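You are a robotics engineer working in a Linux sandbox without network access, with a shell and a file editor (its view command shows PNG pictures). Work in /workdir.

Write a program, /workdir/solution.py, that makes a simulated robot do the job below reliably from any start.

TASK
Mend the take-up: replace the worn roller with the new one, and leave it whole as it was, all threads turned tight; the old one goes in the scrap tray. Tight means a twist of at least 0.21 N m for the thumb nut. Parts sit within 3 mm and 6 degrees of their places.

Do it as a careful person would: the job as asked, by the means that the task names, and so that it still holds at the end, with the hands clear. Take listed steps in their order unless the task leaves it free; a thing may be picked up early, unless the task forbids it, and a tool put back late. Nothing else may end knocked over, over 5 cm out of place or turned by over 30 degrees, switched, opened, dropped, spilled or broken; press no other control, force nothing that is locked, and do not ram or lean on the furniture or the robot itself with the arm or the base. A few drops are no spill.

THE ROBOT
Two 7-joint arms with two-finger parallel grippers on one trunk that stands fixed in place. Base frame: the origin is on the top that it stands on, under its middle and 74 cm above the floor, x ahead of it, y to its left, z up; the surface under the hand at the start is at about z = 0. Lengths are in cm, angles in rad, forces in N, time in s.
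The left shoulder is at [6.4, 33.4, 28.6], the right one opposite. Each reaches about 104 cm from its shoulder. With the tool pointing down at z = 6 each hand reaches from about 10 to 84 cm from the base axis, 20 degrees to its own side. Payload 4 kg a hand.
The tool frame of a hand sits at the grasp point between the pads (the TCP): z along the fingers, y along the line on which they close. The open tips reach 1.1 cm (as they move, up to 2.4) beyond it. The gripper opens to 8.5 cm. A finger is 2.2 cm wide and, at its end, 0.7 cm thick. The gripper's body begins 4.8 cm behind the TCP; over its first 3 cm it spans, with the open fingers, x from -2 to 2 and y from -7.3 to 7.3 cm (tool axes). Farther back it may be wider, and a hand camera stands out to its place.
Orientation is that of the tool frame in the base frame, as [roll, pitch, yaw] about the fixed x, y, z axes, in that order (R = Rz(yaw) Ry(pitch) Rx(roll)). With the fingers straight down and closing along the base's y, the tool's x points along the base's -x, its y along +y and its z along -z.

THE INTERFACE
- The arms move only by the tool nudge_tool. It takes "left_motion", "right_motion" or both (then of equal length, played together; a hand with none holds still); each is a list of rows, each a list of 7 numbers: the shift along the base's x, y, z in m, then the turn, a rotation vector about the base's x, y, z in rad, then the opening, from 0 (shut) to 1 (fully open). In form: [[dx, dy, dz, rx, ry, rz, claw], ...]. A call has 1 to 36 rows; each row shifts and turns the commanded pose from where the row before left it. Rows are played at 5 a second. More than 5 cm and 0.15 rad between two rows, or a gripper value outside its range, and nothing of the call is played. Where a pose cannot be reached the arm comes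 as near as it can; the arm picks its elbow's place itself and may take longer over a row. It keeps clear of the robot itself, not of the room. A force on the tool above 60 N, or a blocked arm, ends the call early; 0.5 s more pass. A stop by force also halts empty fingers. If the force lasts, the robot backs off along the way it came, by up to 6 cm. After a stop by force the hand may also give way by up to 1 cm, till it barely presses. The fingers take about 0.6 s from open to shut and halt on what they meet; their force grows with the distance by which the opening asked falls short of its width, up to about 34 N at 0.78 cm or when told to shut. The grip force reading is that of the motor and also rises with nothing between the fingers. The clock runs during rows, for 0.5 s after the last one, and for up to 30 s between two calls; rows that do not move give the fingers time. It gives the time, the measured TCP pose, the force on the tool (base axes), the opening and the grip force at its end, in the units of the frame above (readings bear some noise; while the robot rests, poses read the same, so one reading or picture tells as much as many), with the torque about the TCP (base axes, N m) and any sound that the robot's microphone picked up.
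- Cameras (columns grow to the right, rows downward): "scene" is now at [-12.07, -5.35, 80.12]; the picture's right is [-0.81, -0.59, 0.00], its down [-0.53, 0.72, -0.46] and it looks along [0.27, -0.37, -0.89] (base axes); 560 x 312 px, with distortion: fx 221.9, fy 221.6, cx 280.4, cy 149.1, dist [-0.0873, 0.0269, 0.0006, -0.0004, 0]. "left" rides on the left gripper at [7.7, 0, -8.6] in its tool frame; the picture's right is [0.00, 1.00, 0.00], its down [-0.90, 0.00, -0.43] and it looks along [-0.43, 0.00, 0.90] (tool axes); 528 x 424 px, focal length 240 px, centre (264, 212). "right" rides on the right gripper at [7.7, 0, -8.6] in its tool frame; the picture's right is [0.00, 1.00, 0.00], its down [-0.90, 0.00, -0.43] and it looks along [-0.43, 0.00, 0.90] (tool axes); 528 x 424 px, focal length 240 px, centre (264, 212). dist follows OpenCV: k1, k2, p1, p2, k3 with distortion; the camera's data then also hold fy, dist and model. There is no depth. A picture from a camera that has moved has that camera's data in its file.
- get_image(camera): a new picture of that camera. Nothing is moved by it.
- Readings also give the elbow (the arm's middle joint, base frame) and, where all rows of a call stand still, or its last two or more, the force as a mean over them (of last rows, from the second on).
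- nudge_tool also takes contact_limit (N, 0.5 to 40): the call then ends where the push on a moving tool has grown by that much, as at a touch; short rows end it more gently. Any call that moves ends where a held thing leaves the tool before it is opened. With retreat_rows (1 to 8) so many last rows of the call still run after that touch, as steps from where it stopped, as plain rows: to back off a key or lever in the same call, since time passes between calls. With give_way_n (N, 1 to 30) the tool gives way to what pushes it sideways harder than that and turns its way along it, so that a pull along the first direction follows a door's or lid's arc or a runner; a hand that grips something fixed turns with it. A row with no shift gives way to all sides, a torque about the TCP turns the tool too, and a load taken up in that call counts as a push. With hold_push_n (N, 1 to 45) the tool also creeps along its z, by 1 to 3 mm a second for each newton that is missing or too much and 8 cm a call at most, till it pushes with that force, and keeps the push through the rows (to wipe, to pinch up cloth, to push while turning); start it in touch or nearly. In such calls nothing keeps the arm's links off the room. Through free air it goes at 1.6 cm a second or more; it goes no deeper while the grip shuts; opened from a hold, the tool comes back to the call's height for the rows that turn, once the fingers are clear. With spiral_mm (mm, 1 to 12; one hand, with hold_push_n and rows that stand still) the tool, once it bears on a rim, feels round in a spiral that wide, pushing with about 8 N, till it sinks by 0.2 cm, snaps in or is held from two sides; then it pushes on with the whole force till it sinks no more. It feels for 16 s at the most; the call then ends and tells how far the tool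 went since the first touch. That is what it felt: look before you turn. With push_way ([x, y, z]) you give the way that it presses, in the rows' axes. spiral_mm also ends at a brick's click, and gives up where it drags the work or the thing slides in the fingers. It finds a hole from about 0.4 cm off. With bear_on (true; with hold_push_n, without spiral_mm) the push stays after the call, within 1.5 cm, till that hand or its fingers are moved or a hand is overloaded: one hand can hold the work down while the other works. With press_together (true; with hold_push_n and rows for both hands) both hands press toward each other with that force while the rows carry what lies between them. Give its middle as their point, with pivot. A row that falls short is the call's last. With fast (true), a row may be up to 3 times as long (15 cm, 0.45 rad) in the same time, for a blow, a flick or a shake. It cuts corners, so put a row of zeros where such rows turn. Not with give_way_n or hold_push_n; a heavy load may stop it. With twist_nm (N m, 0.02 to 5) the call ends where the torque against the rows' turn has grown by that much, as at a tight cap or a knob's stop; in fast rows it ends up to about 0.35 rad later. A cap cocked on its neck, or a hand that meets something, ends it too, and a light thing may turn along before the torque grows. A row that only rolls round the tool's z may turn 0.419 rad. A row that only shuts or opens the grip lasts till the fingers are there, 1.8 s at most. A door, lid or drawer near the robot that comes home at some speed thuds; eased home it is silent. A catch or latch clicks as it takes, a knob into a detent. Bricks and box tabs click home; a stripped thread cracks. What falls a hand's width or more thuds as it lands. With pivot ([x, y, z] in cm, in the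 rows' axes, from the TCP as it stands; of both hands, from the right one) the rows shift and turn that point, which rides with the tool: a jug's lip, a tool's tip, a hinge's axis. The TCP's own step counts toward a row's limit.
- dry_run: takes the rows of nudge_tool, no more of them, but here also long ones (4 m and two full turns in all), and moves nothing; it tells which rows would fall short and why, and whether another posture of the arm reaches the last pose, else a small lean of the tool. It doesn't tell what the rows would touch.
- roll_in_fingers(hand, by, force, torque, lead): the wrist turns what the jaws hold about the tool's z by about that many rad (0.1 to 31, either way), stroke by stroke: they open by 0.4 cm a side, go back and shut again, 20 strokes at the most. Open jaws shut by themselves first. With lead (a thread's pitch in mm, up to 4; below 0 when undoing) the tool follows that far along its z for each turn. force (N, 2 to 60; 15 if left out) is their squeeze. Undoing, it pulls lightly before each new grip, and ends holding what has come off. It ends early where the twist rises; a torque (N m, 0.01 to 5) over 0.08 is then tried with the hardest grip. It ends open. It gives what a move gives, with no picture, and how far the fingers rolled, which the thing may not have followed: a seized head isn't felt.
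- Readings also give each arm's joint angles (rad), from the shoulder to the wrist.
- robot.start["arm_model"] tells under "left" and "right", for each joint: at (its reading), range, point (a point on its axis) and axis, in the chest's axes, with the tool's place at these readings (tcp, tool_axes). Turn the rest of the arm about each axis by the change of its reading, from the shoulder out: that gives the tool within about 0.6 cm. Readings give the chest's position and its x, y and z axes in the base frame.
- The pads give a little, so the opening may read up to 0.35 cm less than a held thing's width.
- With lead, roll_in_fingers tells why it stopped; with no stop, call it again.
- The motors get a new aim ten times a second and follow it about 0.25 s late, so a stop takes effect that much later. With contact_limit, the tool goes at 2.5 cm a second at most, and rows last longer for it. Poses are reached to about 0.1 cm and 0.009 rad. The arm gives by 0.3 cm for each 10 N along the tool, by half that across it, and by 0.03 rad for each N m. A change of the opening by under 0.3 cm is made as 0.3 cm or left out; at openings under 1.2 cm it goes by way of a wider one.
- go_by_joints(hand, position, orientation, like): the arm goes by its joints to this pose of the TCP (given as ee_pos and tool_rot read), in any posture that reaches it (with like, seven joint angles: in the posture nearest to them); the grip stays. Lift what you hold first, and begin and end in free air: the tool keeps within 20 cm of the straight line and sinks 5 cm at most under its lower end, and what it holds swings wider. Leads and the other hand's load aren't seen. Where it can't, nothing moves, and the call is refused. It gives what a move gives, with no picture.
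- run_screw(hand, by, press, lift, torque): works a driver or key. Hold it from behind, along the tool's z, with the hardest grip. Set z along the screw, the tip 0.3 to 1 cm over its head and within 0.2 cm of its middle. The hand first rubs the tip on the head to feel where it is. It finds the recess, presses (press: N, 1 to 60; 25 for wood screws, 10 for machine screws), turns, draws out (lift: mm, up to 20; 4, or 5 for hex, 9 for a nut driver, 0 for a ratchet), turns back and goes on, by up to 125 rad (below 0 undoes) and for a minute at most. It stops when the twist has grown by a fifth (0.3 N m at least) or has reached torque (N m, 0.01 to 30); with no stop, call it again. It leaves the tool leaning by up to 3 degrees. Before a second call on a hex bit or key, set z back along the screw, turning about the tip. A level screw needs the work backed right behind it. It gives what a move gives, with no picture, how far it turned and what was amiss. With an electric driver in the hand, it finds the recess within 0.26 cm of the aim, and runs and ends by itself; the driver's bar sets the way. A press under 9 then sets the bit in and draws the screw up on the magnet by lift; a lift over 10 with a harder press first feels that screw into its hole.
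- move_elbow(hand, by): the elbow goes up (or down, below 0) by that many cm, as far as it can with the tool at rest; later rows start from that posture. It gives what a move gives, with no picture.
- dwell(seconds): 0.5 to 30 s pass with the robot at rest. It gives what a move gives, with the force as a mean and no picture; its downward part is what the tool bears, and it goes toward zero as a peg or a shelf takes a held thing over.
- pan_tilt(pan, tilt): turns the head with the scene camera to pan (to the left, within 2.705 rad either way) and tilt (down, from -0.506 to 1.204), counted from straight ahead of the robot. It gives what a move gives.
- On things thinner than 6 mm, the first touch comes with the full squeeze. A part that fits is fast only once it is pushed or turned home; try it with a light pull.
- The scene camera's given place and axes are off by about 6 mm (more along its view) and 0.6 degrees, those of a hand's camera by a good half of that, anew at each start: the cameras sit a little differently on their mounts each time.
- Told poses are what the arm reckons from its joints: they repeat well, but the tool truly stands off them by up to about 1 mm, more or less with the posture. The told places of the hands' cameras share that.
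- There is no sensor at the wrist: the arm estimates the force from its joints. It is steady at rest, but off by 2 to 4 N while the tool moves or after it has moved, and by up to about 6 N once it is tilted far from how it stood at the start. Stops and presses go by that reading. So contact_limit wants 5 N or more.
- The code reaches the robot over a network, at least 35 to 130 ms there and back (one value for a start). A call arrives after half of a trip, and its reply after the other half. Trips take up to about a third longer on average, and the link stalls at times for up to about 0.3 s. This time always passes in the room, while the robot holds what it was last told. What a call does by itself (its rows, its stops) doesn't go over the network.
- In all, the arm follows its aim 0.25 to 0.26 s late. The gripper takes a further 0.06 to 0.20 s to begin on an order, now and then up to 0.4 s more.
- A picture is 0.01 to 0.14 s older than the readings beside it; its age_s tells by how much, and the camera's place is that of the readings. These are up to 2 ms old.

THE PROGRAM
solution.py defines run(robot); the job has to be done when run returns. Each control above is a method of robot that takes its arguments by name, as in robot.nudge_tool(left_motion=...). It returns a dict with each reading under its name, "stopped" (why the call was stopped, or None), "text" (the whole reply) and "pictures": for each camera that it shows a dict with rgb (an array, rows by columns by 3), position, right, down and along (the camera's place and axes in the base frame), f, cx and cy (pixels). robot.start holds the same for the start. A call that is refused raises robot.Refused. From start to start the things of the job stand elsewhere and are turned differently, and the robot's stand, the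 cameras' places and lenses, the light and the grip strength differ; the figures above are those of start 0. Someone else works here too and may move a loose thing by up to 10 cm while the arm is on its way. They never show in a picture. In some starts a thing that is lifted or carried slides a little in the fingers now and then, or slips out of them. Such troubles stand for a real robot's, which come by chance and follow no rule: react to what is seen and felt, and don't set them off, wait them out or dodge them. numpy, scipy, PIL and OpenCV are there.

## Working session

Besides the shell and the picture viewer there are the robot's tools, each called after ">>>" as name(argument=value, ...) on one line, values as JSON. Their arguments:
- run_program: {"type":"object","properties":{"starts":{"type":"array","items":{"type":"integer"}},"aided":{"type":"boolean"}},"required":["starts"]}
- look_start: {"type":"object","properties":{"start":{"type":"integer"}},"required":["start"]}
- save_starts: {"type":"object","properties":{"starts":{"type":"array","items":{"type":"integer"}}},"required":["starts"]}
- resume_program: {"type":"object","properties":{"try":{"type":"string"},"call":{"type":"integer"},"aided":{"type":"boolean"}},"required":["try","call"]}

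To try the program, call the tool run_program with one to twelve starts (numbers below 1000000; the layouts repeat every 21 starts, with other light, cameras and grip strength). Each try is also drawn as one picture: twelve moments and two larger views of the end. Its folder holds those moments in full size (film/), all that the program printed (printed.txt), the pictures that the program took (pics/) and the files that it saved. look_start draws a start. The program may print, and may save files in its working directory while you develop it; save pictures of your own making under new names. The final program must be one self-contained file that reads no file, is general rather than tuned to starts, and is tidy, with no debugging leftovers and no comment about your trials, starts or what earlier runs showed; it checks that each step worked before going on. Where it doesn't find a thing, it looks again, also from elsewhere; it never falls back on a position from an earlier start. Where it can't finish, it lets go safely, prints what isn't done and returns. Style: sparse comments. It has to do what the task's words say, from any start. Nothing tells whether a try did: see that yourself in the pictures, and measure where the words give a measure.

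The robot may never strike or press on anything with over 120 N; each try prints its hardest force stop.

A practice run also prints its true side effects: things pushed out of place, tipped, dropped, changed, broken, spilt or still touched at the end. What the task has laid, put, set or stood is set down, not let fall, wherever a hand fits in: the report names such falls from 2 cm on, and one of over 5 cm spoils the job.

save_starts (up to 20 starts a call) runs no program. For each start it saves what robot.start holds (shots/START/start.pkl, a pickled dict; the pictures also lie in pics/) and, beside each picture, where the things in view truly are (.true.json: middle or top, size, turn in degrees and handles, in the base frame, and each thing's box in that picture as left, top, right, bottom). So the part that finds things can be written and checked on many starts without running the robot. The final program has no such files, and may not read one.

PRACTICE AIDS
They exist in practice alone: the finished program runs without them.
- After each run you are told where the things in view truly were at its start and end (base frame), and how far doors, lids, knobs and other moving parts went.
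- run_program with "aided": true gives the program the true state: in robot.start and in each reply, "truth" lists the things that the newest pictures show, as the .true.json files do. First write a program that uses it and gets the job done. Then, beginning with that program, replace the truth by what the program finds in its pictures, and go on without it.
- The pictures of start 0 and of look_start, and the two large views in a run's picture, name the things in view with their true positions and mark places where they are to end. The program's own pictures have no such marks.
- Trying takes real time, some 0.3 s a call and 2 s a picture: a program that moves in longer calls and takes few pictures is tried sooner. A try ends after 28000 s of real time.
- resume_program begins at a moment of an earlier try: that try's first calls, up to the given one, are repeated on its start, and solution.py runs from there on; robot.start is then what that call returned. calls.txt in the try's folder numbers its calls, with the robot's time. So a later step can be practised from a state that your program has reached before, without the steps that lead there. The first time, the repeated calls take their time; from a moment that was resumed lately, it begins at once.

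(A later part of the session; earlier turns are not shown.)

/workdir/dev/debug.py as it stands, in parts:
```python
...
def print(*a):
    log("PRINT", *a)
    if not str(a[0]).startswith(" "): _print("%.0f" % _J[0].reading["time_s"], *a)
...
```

```bash
cd /workdir; cat src/f_job.py
```

```text
# ---------------------------------------------------------------- the job

class Goal:
    """Poses where a part may go: in a base thing's frame, or on the bare bench."""

    def __init__(self, poses, base=None, costs=0.0):
        self.poses, self.base = np.array(poses).reshape(-1, 4, 4), base
        self.costs = np.zeros(len(self.poses)) + costs

    @property
    def where(self):
        return self.poses if self.base is None else self.base.T @ self.poses


class Job(Cell):
    worker = None

    # ---- choosing arms, grasps and places

    def stand_off(self, part, base):
        """How far the open hand backs away from a part to look at it."""
        return 8.0 if base is not self.frame else max(8.0, 16.5 - part.seat[2, 3])

    def effort(self, arm, part, tools, base):
        """How awkward it is to hold a part at each of these tool poses; inf where it cannot be done."""
        back = pose(-UP * self.stand_off(part, base))
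        cost = 6 * np.arccos(np.clip(-tools[:, 2, 2], -1, 1)) + 6 * np.abs(tools[:, 2, 1])
        good = (tools[:, 2, 2] < -0.55) & (np.abs(tools[:, 2, 1]) < 0.45)
        slack = np.minimum(arm.posture(tools[good])[2], arm.posture(tools[good] @ back)[2])
        cost[good] += 0.4 * np.maximum(3 - slack, 0)
        good[good] = slack > 0
        lifted = [p for p in self.parts if base is self.frame and p.holder is base and p.T[2, 3] > part.seat[2, 3] + 2]
        obstacles = self.obstacles(arm, part, *lifted, at_rest=True)
        leeway = 0.4 if part is arm.load else 0.0
        good[good] = arm.clearance(tools[good], [], part.width) + leeway > (0.55 if base is self.tray else 0.15)
        room = np.minimum(*[arm.clearance(T[good], obstacles, part.width + 2.2, table=False)
                            for T in (tools, tools @ back)])
        cost[good] += 1.5 * np.maximum(2.5 - room, 0)
        good[good] = room + leeway > (0.3 if base else 0.8)
        for T in arm.refused:
            cost += 4 * (np.linalg.norm((tools - T)[:, :3] * (1, 1, 1, 0.15), axis=(1, 2)) < 0.6)
        return np.where(good, cost, np.inf)

    def room(self, part):
        """A measure of how far points are from all other things."""
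        return functools.partial(distances, members=self.fixtures + self.wall + self.placed(part), within=7)

    def free_places(self, part, attitudes=None):
        """Bare places on the bench: those that are near, roomy and far from its edge cost least."""
        margins, room = self.bench_margins(), self.room(part)
        places = GROUND[::2, ::2][margins[::2, ::2] > 4]
        places = places[(room(places + UP) > 3) & (np.linalg.norm(places - self.frame.T[:3, 3], axis=1) < 42)]
        turns = [flat(0, 0, 0, yaw) @ rest for rest in attitudes or [part.rest]
                 for yaw in np.arange(0, 2 * np.pi, np.pi / 6)]
        T = np.tile(turns, (len(places), 1, 1))
        T[:, :3, 3] += np.repeat(places, len(turns), 0)
        outline = carry(T, part.outline)
        free, edge = room(outline).min(1), sample(margins, (outline - GROUND[0, 0])[..., :2]).min(1)
        way = np.linalg.norm(T[:, :2, 3] - part.where[:2, 3], axis=1)
        cost = 0.12 * way + 0.4 * np.maximum(4.5 - free, 0) ** 2 + 0.12 * np.maximum(11 - edge, 0) ** 2
        good = (free > 1.6) & (edge > 3)
        return Goal(T[good], costs=cost[good] + self.crowding(part, T[good]))

    def crowding(self, part, poses):
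        """The cost of lying on or near the places booked for other parts."""
        cost = np.zeros(len(poses))
        for other in self.parts:
            if other.booked is not None and other is not part:
                free = other.shape.distance(carry(inv(other.booked), carry(poses, part.outline)), 0).min(1)
                cost += np.maximum(4.5 - free, 0) ** 2
        return cost

    def best_grasps(self, arm, part, where, base, count):
        cost = self.effort(arm, part, where @ part.grasps, base) + 2 * part.grasp_costs
        return [(part.grasps[i], cost[i]) for i in np.argsort(cost)[:count] if cost[i] < np.inf]

    def moves(self, part, goal, count):
        """For each of the goal's poses the easiest way there in one go: cost, arm and grasp."""
        cost, ways = np.full(len(goal.poses), np.inf), np.empty(len(goal.poses), object)
        for arm in self.arms:
            if arm is self.worker or goal.base is not self.frame and part.holder is not self.frame:
                for grasp, first in self.best_grasps(arm, part, part.where, part.holder, count):
                    total = first + goal.costs + 3 * (arm is not self.worker)
                    useful = total < cost
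                    total[useful] += self.effort(arm, part, goal.where[useful] @ grasp, goal.base)
                    for i in np.flatnonzero(total < cost):
                        cost[i], ways[i] = total[i], (arm, grasp)
        return cost, ways

    def onward(self, part, stops, goal, wanted):
        """The cost of going on to a goal from each of the wanted stops."""
        cost = np.full(len(stops), np.inf)
        for arm in [self.worker] if goal.base is self.frame else self.arms:
            for i in np.argsort(goal.costs)[:3]:
                for grasp, last in self.best_grasps(arm, part, goal.where[i], goal.base, 8):
                    last += goal.costs[i] + 3 * (arm is not self.worker)
                    useful = wanted & (last < cost)
                    cost[useful] = np.minimum(cost[useful], last + self.effort(arm, part, stops[useful] @ grasp, None))
        return cost

    def plan(self, part, goal):
        """Arm, grasp and goal of the next move: straight there, or to a place for changing the grasp."""
        cost, ways = self.moves(part, goal, 60 if goal.base else 20)
        if goal.base and cost.min() > 14:
            stops = self.free_places(part, part.stops)
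            total, first_ways = self.moves(part, stops, 20)
            total += self.onward(part, stops.poses, goal, total < total.min(initial=np.inf) + 15)
            if total.min(initial=np.inf) < cost.min() - 4:
                cost, ways, goal = total, first_ways, stops
        if cost.min(initial=np.inf) == np.inf:
            raise Trouble(f"no arm can take the {part.name} where it has to go")
        return *ways[cost.argmin()], Goal(goal.poses[cost.argmin()], goal.base)

    def book_places(self):
        """Share out the bench beforehand, so that no part takes the only place that suits another."""
        options, trials = {}, []
        for part in self.parts[1:]:
            places = self.free_places(part)
            cost = self.moves(part, places, 20)[0]
            if part is self.worn:
                cost += np.minimum(self.onward(part, places.poses, self.in_tray(part), cost < np.inf), 30)
            if (cost < np.inf).any():
                options[part] = places.poses[cost < np.inf], cost[cost < np.inf]
        for _ in range(60):
            total = 0.0
            for part in self.rng.permutation(list(options)):
                poses, cost = options[part]
                cost = cost + self.crowding(part, poses)
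                i = (cost + self.rng.uniform(0, 3, len(cost))).argmin()
                part.booked, total = poses[i], total + cost[i]
            trials.append((total, {part: part.booked for part in options}))
            for part in options:
                part.booked = None
        for part, place in min(trials, key=lambda trial: trial[0])[1].items():
            part.booked = place

    # ---- picking up and setting down

    def back_off(self, arm, by):
        arm.slide(arm.tool @ pose(-by * UP), 1.5)

    def withdraw(self, arm):
        """If the fingers are at a part, open them and back away from it."""
        part = min((p for p in self.parts if p.known), key=lambda p: gap(arm.tool, p.where), default=None)
        if part and gap(arm.tool, part.where) < 7.5:
            arm.set_opening(max(part.width + 2.2, arm.width))
            self.back_off(arm, self.stand_off(part, part.holder))

    def approach(self, arm, part, grasp, then=()):
        """Bring the open fingers round a part, checking on the way that the part is there."""
        self.take_turn(arm)
        arm.set_opening(part.width + 2.2)
        back = pose(-UP * self.stand_off(part, part.holder))
        if not arm.go(part.where @ grasp @ back, [part.where @ G for G in (grasp, *then)]):
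            raise Setback(f"the {arm.side} arm cannot get at the {part.name}")
        start, planned = arm.tool, part.where
        for distance in (3.5, 0):
            shot = self.shoot(arm)
            if not all(self.still_there(thing, shot) for thing in (part.holder, part) if thing):
                arm.slide(start, 1.5)
                raise Setback(f"the {part.name} is not where it was")
            where = pose(part.where[:3, 3] - planned[:3, 3]) @ planned if part in self.nuts else part.where
            tool = where @ grasp
            arm.settle(tool @ pose(-gap(arm.tool, tool) * UP), 0.1)
            tool = tool @ pose(-distance * UP)
            arm.slide(tool, 0.45, contact_limit=7)
            if gap(arm.tool, tool) > 0.4:
                arm.slide(start, 1.5)
                raise Setback(f"the fingers met something on their way to the {part.name}")

    def grip(self, arm, part, then=()):
        arm.play(arm.closing(0) + list(then))
        if abs(arm.width - part.width) > 0.45:
            raise Setback(f"the fingers missed the {part.name}")

    def clear_height(self, part, base):
        """The height of a part's middle at which it is free of what it rests in."""
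        return (STUD_TOP + 1.5 if base is self.frame else 5.0 if base else 2.5) - part.shape.low[2]

    def lift(self, arm, part):
        """Lift the gripped part clear; False, with the part left in its place, if it holds fast."""
        base, start, where = part.holder, arm.tool, part.where
        part.put(where, arm)
        part.T[1, 3], arm.load = 0, part
        limit = 6 if part in self.nuts else 14
        rise = max(self.clear_height(part, base) - where[2, 3], 2)
        while rise < 15 and distances(carry(raised(where, rise), part.bulk), self.placed(part)).min() < 0.8:
            rise += 1
        top = raised(start, rise)
        if arm.slide(raised(start, 0.9), 0.15, contact_limit=limit) and arm.slide(top, 0.5, contact_limit=limit + 4):
            return True
        arm.slide(start, 0.3, contact_limit=10)
        arm.let_go().put(where, base)
        return False

    def aim(self, arm, part, goal):
        """Look at the held part and at what it goes into; returns the tool pose that puts it there."""
        shot = self.shoot(arm)
        if not self.track(part, shot):
            likeness, T = self.fit(part.shape, part.where, shot, self.placed(part), 3 * IN_HAND, arm.tool, tries=20)
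            if likeness > LIKELY:
                part.put(T, arm)
        if goal.base and not (self.track(goal.base, shot) or self.spot(goal.base, [shot], goal.base.T[:3, 3], 14)):
            raise Setback(f"the {goal.base.name} is not where it was")
        tool = goal.where[0] @ inv(part.T)
        if part in self.nuts:
            spin = heading(arm.tool) - heading(tool)
            tool = pose(goal.where[0][:3, 3], spin * UP) @ pose(-goal.where[0][:3, 3]) @ tool
        return tool

    def set_down(self, arm, part, goal):
        """Carry the held part to its goal, lower it there until it rests and let go."""
        seated, height = goal.base is self.frame, goal.where[0][2, 3]
        tool = goal.where[0] @ inv(part.T)
        for _ in range(3):
            if not arm.go(raised(tool, max(self.clear_height(part, goal.base) - height, 2)), [tool]):
                raise Setback(f"the {arm.side} arm cannot bring the {part.name} to its place")
            tool, before = self.aim(arm, part, goal), tool
            if gap(tool, before) < 1.5:
                break
        if goal.base and self.effort(arm, part, tool[None], goal.base)[0] == np.inf:
            raise Setback(f"the {part.name} sits badly in the fingers")
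        over = part.entry + 0.5 - height if seated else 0.8
        for attempt in range(8 if seated else 1):
            arm.slide(raised(tool, over), 1.0, contact_limit=10)
            if seated:
                tool = self.aim(arm, part, goal)
                tool[:2, 3] += 0.05 * np.sqrt(attempt) * np.array([np.cos(2.4 * attempt), np.sin(2.4 * attempt)])
                arm.settle(raised(tool, over))
            if self.lower(arm, tool, 0.3 if seated else 0.8):
                return self.release(arm, part, goal)
        arm.slide(raised(arm.tool, 3), 1.0)
        raise Setback(f"the {part.name} did not go down into its place")

    def lower(self, arm, tool, leeway):
        """Lower until the part bears; True if it got as far as it should."""
        for limit in (6, 9):
            left = arm.tool[2, 3] - tool[2, 3]
            rows = np.r_[[-0.4] * int(max(left - 0.4, 0) / 0.4), [-0.12] * 10]
            if limit == 6 and left > 2:
                rows = np.r_[[-0.2] * 8, rows[4:]]
            arm.play([[0, 0, z / 100, 0, 0, 0, arm.claw] for z in rows], contact_limit=limit)
            if arm.tool[2, 3] - tool[2, 3] < leeway:
                return True
        return False

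    def release(self, arm, part, goal):
        """Open, back away and check that the part stays."""
        arm.let_go().put(goal.where[0] if goal.base is self.frame else part.where, goal.base)
        arm.set_opening(part.width + 1.6)
        self.back_off(arm, self.stand_off(part, goal.base))
        shot = self.shoot(arm)
        if not all(self.still_there(thing, shot) for thing in (goal.base, part) if thing):
            raise Setback(f"the {part.name} did not stay where it was put")

    def put_aside(self, arm):
        part = arm.load
        for _ in range(4):
            places = self.free_places(part, part.stops)
            cost = places.costs + self.effort(arm, part, places.poses @ inv(part.T), None)
            if cost.min(initial=np.inf) == np.inf:
                break
            try:
                return self.set_down(arm, part, Goal(places.poses[cost.argmin()]))
            except Setback:
                if not arm.load:
                    raise
        raise Trouble(f"there is no place to put the {part.name}")

    def recover(self, part):
        """After a setback: empty the hands, and make sure where the part and its holder are."""
        for arm in self.arms:
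            if arm.load:
                return self.put_aside(arm)
            self.withdraw(arm)
        shot = self.shoot(min(self.arms, key=lambda a: gap(a.tool, part.where)))
        if part.holder and not self.track(part.holder, shot):
            self.find(part.holder, [shot])
        self.find(part, [shot])

    def lies_well(self, part):
        return not part.askew and self.room(part)(carry(part.T, part.outline)).min() > 1

    def move(self, part, target):
        """Bring a part to the goal that `target` gives, by way of the bench if need be."""
        for _ in range(4):
            goal = target(part)
            if part.holder is goal.base and (goal.base or self.lies_well(part)):
                return
            arm, grasp, stop = self.plan(part, goal)
            self.approach(arm, part, grasp)
            self.grip(arm, part)
            if not self.lift(arm, part):
                raise Setback(f"the {part.name} is stuck")
            self.set_down(arm, part, stop)
        raise Trouble(f"the {part.name} could not be brought to its place")

    def in_tray(self, part):
        poses = [flat(x, 0, 0.4, yaw) @ part.rest for x in (0, -1.5, 1.5) for yaw in (0, np.pi)]
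        return Goal(poses, self.tray, [abs(T[0, 3]) for T in poses])

    def in_frame(self, part):
        if part in self.nuts:
            return Goal([part.slot @ flat(0, 0, 0, a) for a in np.arange(12) * np.pi / 6], self.frame)
        return Goal([part.seat, part.seat @ flat(0, 0, 0, np.pi)], self.frame, (0, 8))

    # ---- turning the nuts

    def take_nut(self, nut, sense):
        """Put the open fingers round a nut on its stud; returns the stroke that they can turn it by.

        A stroke is a whole number of the nut's lobes and a half, so that it shows if the nut follows.
        """
        arm, step = self.worker, nut.period / 6
        grasps = np.array([inv(nut.where) @ tool_pose(nut.where[:3, 3] + 1.7 * UP, i * step) for i in range(48)])
        cost = self.effort(arm, nut, nut.where @ grasps, self.frame)
        for count in (21, 15, 9, 3):
            worst = np.max([np.roll(cost, -sense * i) for i in range(count + 1)], 0)
            if worst.min() < (3 if count > 9 else np.inf):
                first, *then = grasps[(worst.argmin() + sense * np.arange(0, count + 1, 3)) % 48]
                self.approach(arm, nut, first, then)
                return sense * count * step
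        raise Trouble(f"there is no room to turn the {nut.name}")

    def turn_nut(self, nut, stroke):
        """One stroke with the fingers shut, following the thread."""
        out = nut.T[2, 3] - nut.seat[2, 3]
        rise = float(np.clip(out + PITCH * stroke / (2 * np.pi), 0, THREAD) - out)
        self.grip(self.worker, nut, self.worker.turning(stroke, rise, claw=0))
        nut.T = raised(nut.T, rise)
        return out + rise

    def swing_back(self, nut, stroke):
        arm = self.worker
        opening = arm.closing(nut.width + 1.2)
        arm.play(opening + arm.turning(-stroke, claw=opening[0][6]))

    def take_off(self, nut):
        if nut.holder is not self.frame:
            return self.move(nut, self.free_places)
        stroke = self.take_nut(nut, 1)
        for _ in range(int(2 * np.pi * (THREAD / PITCH + 2) / stroke)):
            if self.turn_nut(nut, stroke) > THREAD - 0.001 and self.lift(self.worker, nut):
                return self.put_aside(self.worker)
            self.swing_back(nut, stroke)
        raise Setback(f"the {nut.name} does not come off")

    def screw_on(self, nut):
        """Turn a nut down until it stands still under the hardest grip for two strokes on end."""
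        self.move(nut, self.in_frame)
        arm, stroke, yaws = self.worker, self.take_nut(nut, -1), []
        for _ in range(int(2 * np.pi * (THREAD / PITCH + 3) / -stroke)):
            out = self.turn_nut(nut, stroke)
            self.swing_back(nut, stroke)
            if out < 0.001:
                likeness, T = self.match(nut, self.shoot(arm))
                yaws = yaws + [heading(T)] if likeness > LIKELY else []
                if len(yaws) > 2 and np.abs(wrap(np.diff(yaws[-3:]), nut.period)).max() < 0.15:
                    return self.back_off(arm, 8)
        raise Setback(f"the {nut.name} does not get tight")

    # ---- from start to end

    def persist(self, action, part):
        """Do a step, and after each setback take stock and go on with it."""
        for attempt in range(10):
            try:
                if attempt:
                    self.recover(part)
                action(part)
                part.booked = None
                return
            except Setback as setback:
                print(f"Trying again: {setback}.")
        raise Trouble(f"too much went wrong with the {part.name}")

    def prepare(self):
        self.survey()
        self.worker = max(self.arms, key=lambda arm: np.linalg.norm((arm.shoulder - self.frame.T[:3, 3])[:2]))
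        for _ in range(3):
            if self.calibrate(self.worker):
                return self.book_places()
        raise Trouble("there is no clear view of the take-up")

    def steps(self):
        def to(target):
            return lambda part: self.move(part, target)

        yield "find the things", self.prepare
        for text, action, parts in [("take off the {}", self.take_off, self.nuts),
                                    ("take out the {}", to(self.free_places), [self.bar, self.steel]),
                                    ("put the {} in the scrap tray", to(self.in_tray), [self.worn]),
                                    ("put in the {}", to(self.in_frame), [self.new, self.steel, self.bar]),
                                    ("screw the {} on tight", self.screw_on, self.nuts[::-1])]:
            for part in parts:
                yield text.format(part.name), functools.partial(self.persist, action, part)

    def stand_down(self, arm):
        """Empty a hand and take it clear."""
        with contextlib.suppress(Trouble):
            if arm.load:
                self.put_aside(arm)
        if arm.load:
            arm.slide(raised(arm.tool, -arm.tool[2, 3]), 0.5, contact_limit=6)
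            arm.let_go()
        self.withdraw(arm)
        arm.go(arm.rest)


def run(robot):
    job = Job(robot)
    steps = list(job.steps())
    try:
        while steps:
            steps[0][1]()
            steps.pop(0)
        print("The take-up is mended.")
    except (Trouble, robot.Refused) as trouble:
        print(f"Stopped: {trouble}. Not done: {'; '.join(name for name, _ in steps)}.")
    for arm in job.arms:
        try:
            job.stand_down(arm)
        except (Trouble, robot.Refused) as trouble:
            print(f"The {arm.side} arm did not get back to its rest: {trouble}.")
```

```bash
cd /workdir; ls dev runs | head -120; for f in dev/build.sh dev/dropbuild.sh dev/resume.sh dev/lg.sh dev/debug.py dev/drop.py dev/ed.py dev/offline.py dev/pic.py dev/moved.py dev/t_plan.py dev/par.sh; do echo "=== $f"; cat $f; done
```

```text
dev:
ba.py
build.sh
debug.py
drop.py
dropbuild.sh
e1.py
e2.py
e3.py
e4.py
e5.py
e6.py
e7.py
e8.py
ed.py
lg.sh
lib0.py
meas.py
moved.py
offline.py
par.sh
pic.py
resume.sh
shapes_par.py
t_plan.py
t_start.py
top.py
up.py
vis0.py
x1.py
x10.py
x2.py
x3.py
x4.py
x5.py
x6.py
x7.py
x8.py
x9.py

runs:
002_start1
004_start0
005_start0
006_start0
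007_start0
008_start0
009_start0
010_start0
011_start0
012_start0
013_start1
013_start2
014_start1
014_start10
014_start11
014_start12
014_start13
014_start3
014_start4
014_start5
014_start6
014_start7
014_start8
014_start9
015_start12
015_start8
016_start0
017_start0
018_start0
019_start0
020_start0
021_start0
022_start0
023_start0
024_start0
025_start0
026_start1
026_start5
027_start0
028_start1
028_start14
028_start7
028_start8
029_start2
029_start3
029_start5
029_start6
=== dev/build.sh
#!/bin/bash
cd /workdir; cat src/[a-f]_*.py "$@" > solution.py; python3 -m py_compile solution.py && rm -rf __pycache__
=== dev/dropbuild.sh
#!/bin/bash
# dropbuild.sh seed p max skipwords
echo "_SEED=None; _P=$2; _MAX=$3; _SKIP='$4'.split()" > /tmp/dp.py
/workdir/dev/build.sh dev/debug.py /tmp/dp.py dev/drop.py
=== dev/resume.sh
#!/bin/bash
# resume.sh runs/NNN_startS step [extra files]: build a debug solution that goes on from that step
cd /workdir; R=$1; K=$2; shift; shift
python3 - <<P
import base64,zlib,pickle
b=open('$R/state$K.pkl','rb').read()
open('/tmp/state.py','w').write('import base64 as _b, zlib as _z\n_STATE = _pickle.loads(_z.decompress(_b.b64decode(%r)))\n'%base64.b64encode(zlib.compress(b)))
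print('resume at call',pickle.loads(b)['n'])
P
dev/build.sh dev/debug.py /tmp/state.py "$@"
=== dev/lg.sh
#!/bin/bash
# lg.sh NNN START [t0 t1]: short view of a run's log
f=/workdir/runs/$1_start$2/log.txt
awk -v t=${3:-0} -v u=${4:-1e9} '$1>=t && $1<=u' $f | grep -v " pic " | sed 's/stopped in row \([0-9]*\) ([a-z]* hand): the force on the tool changed.*/touch \1/; s/ tilt 0.0\/0//; s/thumb nut/nut/; s/, / /g; s/ True//; s/; the commanded pose is now[a-z ]*//; s/ -\?0.0 -\?0.0 -\?0.0\]$/]/' | uniq -f 1 | cut -c1-190
=== dev/debug.py


# ---- practice logging
import time as _time
_LOG = open("log.txt", "w")
_TL = open("truth.jsonl", "w")
_J = [None]
_TRUTH = [[]]
_print = print
def log(*a):
    _LOG.write("%6.1f " % _J[0].reading["time_s"] + " ".join(str(x) for x in a) + "\n"); _LOG.flush()
def print(*a):
    log("PRINT", *a)
    if not str(a[0]).startswith(" "): _print("%.0f" % _J[0].reading["time_s"], *a)
def _r(v, n=2): return np.round(v, n).tolist()
def _err(t):
    key = {"take-up": "take-up frame", "leaflet": "take-up leaflet"}.get(t.name, "thumb nut" if "nut" in t.name else t.name)
    W = t.where
    c = [o for o in _TRUTH[0] if o["name"] == key and "centre" in o]
    if not c: return "at %s" % _r(W[:3, 3])
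    o = min(c, key=lambda o: np.linalg.norm(np.array(o["centre"])[:2] - W[:2, 3]))
    d = W[:3, 3] - o["centre"]
    if not isinstance(t, Part): d[2] = W[2, 3]
    return "at %s err %s yaw %.1f tilt %.1f/%s" % (_r(W[:3, 3], 1), _r(d), np.degrees(wrap(heading(W) - np.radians(o["yaw"]), t.period)), np.degrees(np.arccos(min(1, W[2, 2]))), o.get("tilt"))
def _wrap(cls, name, after=None, before=None):
    f = getattr(cls, name)
    def g(self, *a, **k):
        if before: before(self, *a, **k)
        r = f(self, *a, **k)
        if after: after(self, r, *a, **k)
        return r
    setattr(cls, name, g)
_L = [0]
class _Spy:
    def __init__(s, r): s._r = r; s.start = _STATE['start'] if _STATE else r.start; s.Refused = r.Refused; _TRUTH[0] = r.start.get("truth", []); s.n = 0
    def __getattr__(s, k):
        f = getattr(s._r, k)
        def g(**a):
            r = f(**a); s.n += 1
            if k == "get_image": _TRUTH[0] = r.get("truth", []); log("pic", s.n, a["camera"]); _TL.write(__import__("json").dumps(dict(t=r.get("time_s"), truth=_TRUTH[0], widths=[x.width for x in _J[0].arms])) + "\n"); _TL.flush()
            elif k == "dry_run":
                if "every row is in reach" not in r["text"]: log("dry", r["text"][22:140].replace("\n", " "))
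            else:
                extra = [l for l in r["text"].split("\n") if not l.startswith(("left", "right", "chest", "head", "time_s", "stopped", "stops so"))]
                if r["stopped"] or extra or "out of reach" in r["text"]: log("call", s.n, (r["stopped"] or "")[:95], extra)
            return r
        return g
_init = Job.__init__
def _new_init(self, robot):
    _J[0] = self; _init(self, _Spy(robot))
Job.__init__ = _new_init
_wrap(Cell, "fit_loose", lambda s, r, *a, **k: _L.__setitem__(0, max(_L[0], r[0])))
_wrap(Cell, "match", lambda s, r, *a, **k: _L.__setitem__(0, r[0]))
_wrap(Cell, "spot", before=lambda s, *a: _L.__setitem__(0, 0))
_wrap(Cell, "track", lambda s, r, t, shot: log(" track", t.name, r, "L%.2f" % _L[0], _err(t), "rel %s" % _r(np.r_[t.T[:3, 3], rotvec(t.T) * (t.holder is s.frame)]) if t.holder else ""))
_wrap(Cell, "spot", lambda s, r, t, *a: log(" spot", t.name, r, "L%.2f" % _L[0], _err(t) if r else "", "ASKEW" if r and t.askew else "", t.holder.name if r and t.holder else ""))
_wrap(Cell, "calibrate", lambda s, r, arm: log("calibrated", _r(arm.camera_fix[:3, 3]), _r(np.degrees(rotvec(arm.camera_fix))), _err(s.frame)))
_wrap(Job, "plan", lambda s, r, p, g: log("PLAN call", s.robot.n, p.name, r[0].side, "tilt", _r(np.degrees(np.arccos(min(1, -(p.where @ r[1])[2, 2]))), 0), "to", _r(r[2].where[0][:3, 3], 1), r[2].base and r[2].base.name))
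_wrap(Cell, "match", lambda s, r, t, shot: log(" yaw", "L%.2f" % r[0], round(np.degrees(wrap(heading(r[1]) - heading(s.frame.T), np.pi / 4))), "z", _r(r[1][2, 3]), [(o["yaw"], o["centre"][2]) for o in _TRUTH[0] if o["name"] == "thumb nut" and np.linalg.norm(o["centre"] - r[1][:3, 3]) < 3]) if __import__("sys")._getframe(2).f_code.co_name == "screw_on" else None)
_wrap(Job, "lower", lambda s, r, arm, tool, p: log(" lower", r, _r(arm.tool[:3, 3] - tool[:3, 3]), _r(arm.read("contact_force"), 1)))
_wrap(Job, "lift", lambda s, r, arm, p: log(" lift", r, arm.width, arm.read("gripper_force")))
_wrap(Job, "take_nut", lambda s, r, *a: log("NUT call", s.robot.n, "stroke", _r(np.degrees(r), 0)))
_wrap(Arm, "go", lambda s, r, goal, then=(): log(" go", s.side, r, _r(goal[:3, 3], 0), "off %.2f" % gap(s.tool, goal), "elbow", _r(s.read("elbow"), 0)) if not r or gap(s.tool, goal) > 0.3 else None)
import pickle as _pickle
def _dump(j, name, step=None):
    idx = lambda o: None if o is None else (j.things + j.arms).index(o)
    d = dict(n=j.robot.n, step=step, reading={k: v for k, v in j.reading.items() if k not in ("pictures", "truth")},
             start={k: ({c: {"position": p["position"]} for c, p in v.items()} if k == "pictures" else v) for k, v in j.robot.start.items() if k != "truth"},
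             things=[{k: (idx(v) if k == "holder" else v) for k, v in vars(t).items() if k in ("T", "holder", "booked")} for t in j.things],
             arms=[dict(claw=a.claw, load=idx(a.load), camera_fix=a.camera_fix, rest=a.rest) for a in j.arms], worker=idx(j.worker), votes=np.float16(j.bench_votes))
    _pickle.dump(d, open(name, "wb"))
def _restore(j, d):
    obj = lambda i: None if i is None else (j.things + j.arms)[i]
    for t, v in zip(j.things, d["things"]): vars(t).update({k: x for k, x in v.items() if k != "grasp_costs"}); t.holder = obj(v["holder"])
    if j.leaflet.T is not None: j.wall = j.wall_behind(j.leaflet)
    for a, v in zip(j.arms, d["arms"]): vars(a).update(v); a.load = obj(v["load"])
    j.worker, j.bench_votes, j.reading = obj(d["worker"]), np.float32(d["votes"]), d["reading"]
_STATE = None
_steps = Job.steps
def _new_steps(self):
    if _STATE: _restore(self, _STATE); self.robot.n = _STATE["n"]
    for k, (name, f) in enumerate(_steps(self)):
        def g(k=k, name=name, f=f):
            log("STEP", k, name, "call", self.robot.n); _dump(self, "state%d.pkl" % k, k); f()
        if not _STATE or k >= _STATE["step"]: yield name, g
Job.steps = _new_steps
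_tinit = Trouble.__init__
def _new_tinit(self, *a):
    _tinit(self, *a); _dump(_J[0], "trouble%d.pkl" % _J[0].robot.n); log("TROUBLE call", _J[0].robot.n, *a)
Trouble.__init__ = _new_tinit
=== dev/drop.py


# ---- practice only: let go of loads in mid-carry
import sys as _sys
_DR = np.random.default_rng(_SEED)
_DROPS = {}
_play = Arm.play
def _drop_play(self, rows, **o):
    f = _sys._getframe(1); who = f.f_code.co_name; up = f.f_back.f_code.co_name
    p = _P if who == "go" else _P * 0.15 if (who, up) == ("slide", "lift") else 0
    if self.load and len(rows) > 3 and _DR.random() < p and _DROPS.get((self.load.name, _K[0]), 0) < _MAX:
        _DROPS[self.load.name, _K[0]] = _DROPS.get((self.load.name, _K[0]), 0) + 1
        k = int(_DR.integers(1, len(rows) - 1)); claw = (self.load.width + 1.5) / 8.5
        rows = rows[:k] + [r[:6] + [claw] for r in rows[k:k + 3]]
        part, self.load = self.load, None
        _play(self, rows, **o)
        self.load = part; log("DROP", part.name, who, k, "at", _r(part.where[:3, 3], 1))
        raise Setback(f"the {self.let_go().name} was dropped for practice")
    return _play(self, rows, **o)
Arm.play = _drop_play
_K = [0]
_wrap(Job, "persist", before=lambda *a: _K.__setitem__(0, _K[0] + 1))
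_steps2 = Job.steps
Job.steps = lambda self: ((n, f) for n, f in _steps2(self) if not any(w in n for w in _SKIP))
=== dev/ed.py
def sub(p,a,b,n=1):
    p='/workdir/'+p; s=open(p).read(); assert s.count(a)>=1,(p,a); assert n is None or s.count(a)==n,(p,a,s.count(a)); open(p,'w').write(s.replace(a,b))
def between(p,a,b,new):
    p='/workdir/'+p; s=open(p).read(); i=s.index(a); k=s.index(b,i); open(p,'w').write(s[:i]+new+s[k:])
A,B,C,D,E,F='src/a_geometry.py','src/b_models.py','src/c_vision.py','src/d_arm.py','src/e_cell.py','src/f_job.py'
G='dev/debug.py'
=== dev/offline.py
import json,pickle,glob,os,sys,time
for f in('a_geometry','b_models','c_vision'):
    if os.path.exists(f'/workdir/src/{f}.py'): exec(compile(open(f'/workdir/src/{f}.py').read(),f,'exec'))
MOUNT=np.eye(4); MOUNT[:3,:3]=Rotation.from_matrix(np.array([[0,1,0],[-0.9026,0,-0.4305],[-0.4305,0,0.9026]]).T).as_matrix(); MOUNT[:3,3]=[7.7,0,-8.6]
def picture(path):
    d=json.load(open(path[:-3]+'json')); d['rgb']=cv2.imread(path)[...,::-1].copy(); return d
def campose(d):
    T=np.eye(4); T[:3,:3]=Rotation.from_matrix(np.array([d['right'],d['down'],d['along']]).T).as_matrix(); T[:3,3]=d['position']; return T
def truth(st):
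    out={}
    for c in('scene','left','right'):
        for o in json.load(open(f'/workdir/shots/{st}/pics/000_{c}.true.json'))['things']:
            if 'centre' in o: out[o['name']]=flat(*o['centre'][:2],o['centre'][2] if o['name'] in('new roller','bridge bar') else 0,np.radians(o['yaw']))
    out.setdefault('scrap tray',flat(25.8,-31,0,-np.pi/2) if st in(8,19) else flat(47.2,-39,0,-np.pi/4))
    return out
exec(compile(open('/workdir/src/d_arm.py').read(),'d_arm','exec'))
class Fake: pass
def fake_cell(st):
    c=Fake(); c.robot=Fake(); c.robot.start=c.reading=pickle.load(open(f'/workdir/shots/{st}/start.pkl','rb'))
    c.arms={k:Arm(c,k) for k in('left','right')}; return c
MAST=mast_shape(); I4=np.eye(4)
def start_shots(st):
    c=fake_cell(st); out={}
    for cam,p in c.reading['pictures'].items():
        scr=[(MAST,I4)]+[(a.column,I4) for a in c.arms.values()]+[(gripper_shape(8.5),a.tool) if k==cam else (a.body(),I4) for k,a in c.arms.items()]
        out[cam]=Shot(p,scr,I4); out[cam].rgb=p['rgb']
    return out
def hand_shot(path,width,fix=I4):
    p=picture(path); tool=campose(p)@inv(MOUNT); s=Shot(p,[(gripper_shape(round(width,1)),tool),(MAST,I4)],fix); s.tool=tool; s.rgb=p['rgb']; return s
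def overlay(shot,items,sc=2,screens=()):
    im=cv2.resize((np.clip(shot.tone**2-0.02,0,1)*255).astype(np.uint8)[...,::-1].copy(),None,fx=sc,fy=sc,interpolation=cv2.INTER_CUBIC)
    for k,(sh,T) in enumerate(items):
        _,uv,n=shot.edges(sh,T,items[:k]+items[k+1:]+list(screens))
        for q in uv: cv2.circle(im,tuple(np.round(((q+0.5)*sc-0.5)*16).astype(int)),12,[(0,0,255),(255,0,0),(255,0,255),(0,255,255),(255,255,0),(0,255,0)][k%6],-1,cv2.LINE_AA,4)
    return im
def whole_shape():
    return joined([(frame_shape(),I4),(roller_shape('brown'),flat(0,0,3.7)),(roller_shape('shiny'),flat(0,0,7.9)),(bar_shape(),flat(0,0,10.7))]+[(nut_shape(),flat(s*7.5,0,12.4)) for s in(-1,1)])
for f in('e_cell','f_job'): exec(compile(open(f'/workdir/src/{f}.py').read(),f,'exec'))
def true_job(st):
    r=Fake(); r.start=pickle.load(open(f'/workdir/shots/{st}/start.pkl','rb')); j=Job(r); t=truth(st)
    j.leaflet.T,j.frame.T,j.tray.T,j.new.T=[t[k] for k in('take-up leaflet','take-up frame','scrap tray','new roller')]
    j.wall=j.wall_behind(j.leaflet)
    for a in j.arms: a.rest=j.resting_pose(a)
    j.worker=max(j.arms,key=lambda arm:np.linalg.norm((arm.shoulder-j.frame.T[:3,3])[:2])); return j
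def load_job(path):
    src=open('/workdir/dev/debug.py').read(); a=src.index('def _restore'); exec(src[a:src.index('_STATE = None')],globals())
    d=pickle.load(open(path,'rb')); r=Fake(); r.start=d['start']; j=Job(r); _restore(j,d); return j
=== dev/pic.py
import sys,glob,os,subprocess
# pic.py run t...: montage of the pictures taken at these times
run=sys.argv[1]
f=sorted(glob.glob(f'/workdir/runs/{run}/pics/*.png'),key=lambda p:int(os.path.basename(p).split('_')[0]))
L=[l.split() for l in open(f'/workdir/runs/{run}/log.txt') if ' pic ' in l]; f=f[len(f)-len(L):]
sel=[min(zip(f,L),key=lambda x:abs(float(x[1][0])-float(t)))[0] if t[0].isdigit() else f'/workdir/runs/{run}/pics/000_{t}.png' for t in sys.argv[2:]]
subprocess.run(['python3','/workdir/dev/up.py','/tmp/m.png','1','c3']+sel)
=== dev/moved.py
import json,sys,numpy as np
# moved.py run name...: when things moved
L=[l.split() for l in open(f'/workdir/runs/{sys.argv[1]}/log.txt') if ' pic ' in l]; last={}
for l,t in zip(L,open(f'/workdir/runs/{sys.argv[1]}/truth.jsonl')):
    for o in json.loads(t)['truth']:
        if 'centre' in o and any(n in o['name'] for n in sys.argv[2:]):
            v=o['centre']+[o['yaw']]; k=o['name']
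            if k in last and np.abs(np.array(v)-last[k][1])[:3].max()>0.15: print(k,last[k],'->',l[0],v)
            last[k]=(l[0],v)
=== dev/t_plan.py
exec(open('/workdir/dev/offline.py').read())
import builtins
def simulate(st,tweak=None,draw_to=None):
    t0=time.time(); j=true_job(st); R=j.robot; j.reading=dict(j.reading); out=[]
    j.map_bench(start_shots(st).values())
    if tweak: tweak(j)
    def nudge_tool(**k):
        for arm in j.arms:
            rows=k.get(arm.side+'_motion')
            if rows is None: continue
            T=arm.tool
            for r in rows: T[:3,3]+=np.array(r[:3])*100; T[:3,:3]=pose(turn=r[3:6])[:3,:3]@T[:3,:3]
            w=rows[-1][6]*8.5
            if w==0: w=min(j.parts,key=lambda p:gap(p.where,T)).width
            j.reading.update({arm.side+'_ee_pos':T[:3,3],arm.side+'_tool_rot':Rotation.from_matrix(T[:3,:3]).as_euler('xyz'),arm.side+'_gripper_width':w,arm.side+'_elbow':arm.posture(T[None])[0][0],'stopped':None,'text':''})
        return j.reading
    R.nudge_tool=nudge_tool; R.dry_run=lambda **k:{'text':'every row is in reach'}; R.Refused=ValueError
    j.shoot=lambda arm=None:None; j.match=lambda t,s:(1.0,t.where); j.lower=lambda arm,tool,p:arm.slide(tool)
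    im=np.full((440,400,3),255,np.uint8); px=lambda P:np.c_[(50-P[:,1])*3.5,(75-P[:,0])*3.5].astype(np.int32)
    m=j.bench_margins(); im[cv2.remap(m,*np.float32(np.meshgrid(np.arange(400),np.arange(440))[::-1]*np.array(-1/3.5)+np.array([75+80,50+80])[:,None,None]),cv2.INTER_NEAREST)>0]=(200,230,200)
    def draw(sh,T,col): cv2.polylines(im,[cv2.convexHull(px(carry(T,sh.corners[carry(T,sh.corners)[:,2]<15])))],True,col,1)
    for sh,T in j.fixtures+j.placed(*j.parts[1:]): draw(sh,T,(0,0,0))
    tilt=lambda T:round(np.degrees(np.arccos(min(1,-T[2,2]))))
    lift,release,take=j.lift,j.release,j.take_nut
    def lift2(arm,p): out.append(f'{p.name[:3]}{arm.side[0].upper()}{tilt(arm.tool)}'); return lift(arm,p)
    def release2(arm,p,g):
        out[-1]+=f'/{tilt(arm.tool)}'; release(arm,p,g)
        if g.base is not j.frame: draw(p.shape,p.where,{'wor':(0,80,160),'new':(255,0,0),'bri':(0,200,220),'ste':(120,120,120)}.get(p.name[:3],(255,0,255)))
    def take2(n,s): r=take(n,s); out.append('%d'%np.degrees(r)); return r
    j.lift,j.release,j.take_nut=lift2,release2,take2
    globals()['print']=lambda *a:out.append('['+a[0][14:]+']')
    try:
        j.take_turn(j.worker); j.book_places(); out.append(''.join('B' if p.booked is not None else '-' for p in j.parts[1:]))
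        for name,f in list(j.steps())[1:]: f()
        [j.stand_down(a) for a in j.arms]
    except Trouble as e: out.append('FAIL '+str(e))
    cv2.putText(im,str(st),(5,20),0,0.7,(0,0,255),2); cv2.imwrite(f'/tmp/plan{st}.png',im[:400]); builtins.print(st,*out,'%.0fs'%(time.time()-t0),flush=True)
    globals()['print']=builtins.print
    return j
if __name__=='__main__':
    for st in map(int,sys.argv[1:]): simulate(st)
=== dev/par.sh
#!/bin/bash
# par.sh script args...: the args split over two processes
export OMP_NUM_THREADS=1 OPENBLAS_NUM_THREADS=1; s=$1; shift; a=(); b=(); i=0
for x in "$@"; do if (( i++ % 2 )); then b+=($x); else a+=($x); fi; done
python3 $s "${a[@]}" > /tmp/pa.txt 2>&1 & python3 $s "${b[@]}" > /tmp/pb.txt 2>&1; wait; cat /tmp/pa.txt /tmp/pb.txt | sort -s -n -k1,1
```

```bash
cd /workdir; grep -h " track" runs/02[5-9]_start*/log.txt | grep -v False | awk '{n=$3" "$4; for(i=1;i<=NF;i++) if($i ~ /^L[0-9]/) L=substr($i,2); h=($0 ~ /rel/)?"held/in":"loose"; if ($0 ~ /rel \[-?(0|7)\.[05], -?0\.0, (3.7|7.9|10.7|12.4|13.3)/) h="frame"; print n,h,L}' | sort | python3 -c "
import sys,collections,numpy as np
d=collections.defaultdict(list)
for l in sys.stdin:
    *k,v=l.split(); d[' '.join(k)].append(float(v))
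for k,v in d.items(): print(k,len(v),np.percentile(v,[0,10,50,90]).round(2))
"; dev/lg.sh 029 6 360 390; python3 dev/moved.py 029_start6 leaflet
```

```text
bridge bar frame 13 [0.91 0.92 0.94 0.96]
bridge bar held/in 9 [0.93 0.94 0.96 0.97]
bridge bar loose 20 [0.77 0.85 0.94 0.97]
first thumb frame 25 [0.81 0.82 0.89 0.91]
first thumb held/in 11 [0.76 0.77 0.81 0.82]
first thumb loose 11 [0.83 0.86 0.9  0.92]
leaflet True loose 8 [0.87 0.88 0.96 0.99]
new roller frame 4 [0.86 0.87 0.9  0.92]
new roller held/in 9 [0.81 0.82 0.86 0.88]
new roller loose 22 [0.79 0.82 0.88 0.93]
scrap tray loose 17 [0.57 0.59 0.76 0.95]
second thumb frame 23 [0.74 0.81 0.87 0.89]
second thumb held/in 15 [0.68 0.72 0.76 0.84]
second thumb loose 11 [0.79 0.83 0.87 0.91]
steel roller frame 15 [0.64 0.87 0.88 0.92]
steel roller held/in 11 [0.8  0.81 0.83 0.84]
steel roller loose 13 [0.59 0.72 0.85 0.9 ]
take-up True loose 123 [0.67 0.71 0.83 0.9 ]
worn roller frame 8 [0.81 0.81 0.84 0.88]
worn roller held/in 13 [0.67 0.71 0.77 0.82]
worn roller loose 15 [0.82 0.82 0.84 0.87]
 361.4  track take-up L0.85 at [12.8 -19.1 0.0] err [0.04 -0.02 0.0] yaw 0.2 
 361.4  track bridge bar L0.92 at [12.8 -19.1 10.7] err [0.04 -0.02 0.0] yaw 0.2 rel [0.0 0.0 10.7]
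 366.6  track take-up L0.84 at [12.9 -19.1 0.0] err [0.05 -0.01 0.0] yaw 0.2 
 366.6  track bridge bar L0.93 at [12.9 -19.1 10.7] err [0.05 -0.01 0.0] yaw 0.2 rel [0.0 0.0 10.7]
 374.8  lift 3.0 36.6
 374.8 call 166  ['heard: thud']
 379.7 DROP bridge bar go 18 at [22.0 -12.1 16.3]
 379.7 TROUBLE call 166 the bridge bar was dropped for practice
 379.7 PRINT Trying again: the bridge bar was dropped for practice.
 383.5  track bridge bar False L0.00 at [12.9 -19.1 10.7] err [-10.35 -4.11 9.1] yaw -85.8 tilt 0.0/6 rel [0.0 0.0 10.7]
 383.5  spot bridge bar L0.87 at [23.3 -15.0 0.6] err [0.06 0.0 -1.0] yaw -0.2 tilt 0.0/6  
 383.5 PLAN call 170 bridge bar left tilt 0.0 to [20.0 -2.0 0.6] None
take-up leaflet ('366.6', [51.6, -18.4, 13.3, -48.0]) -> 383.5 [52.2, -18.2, 13.3, -50.0]
```

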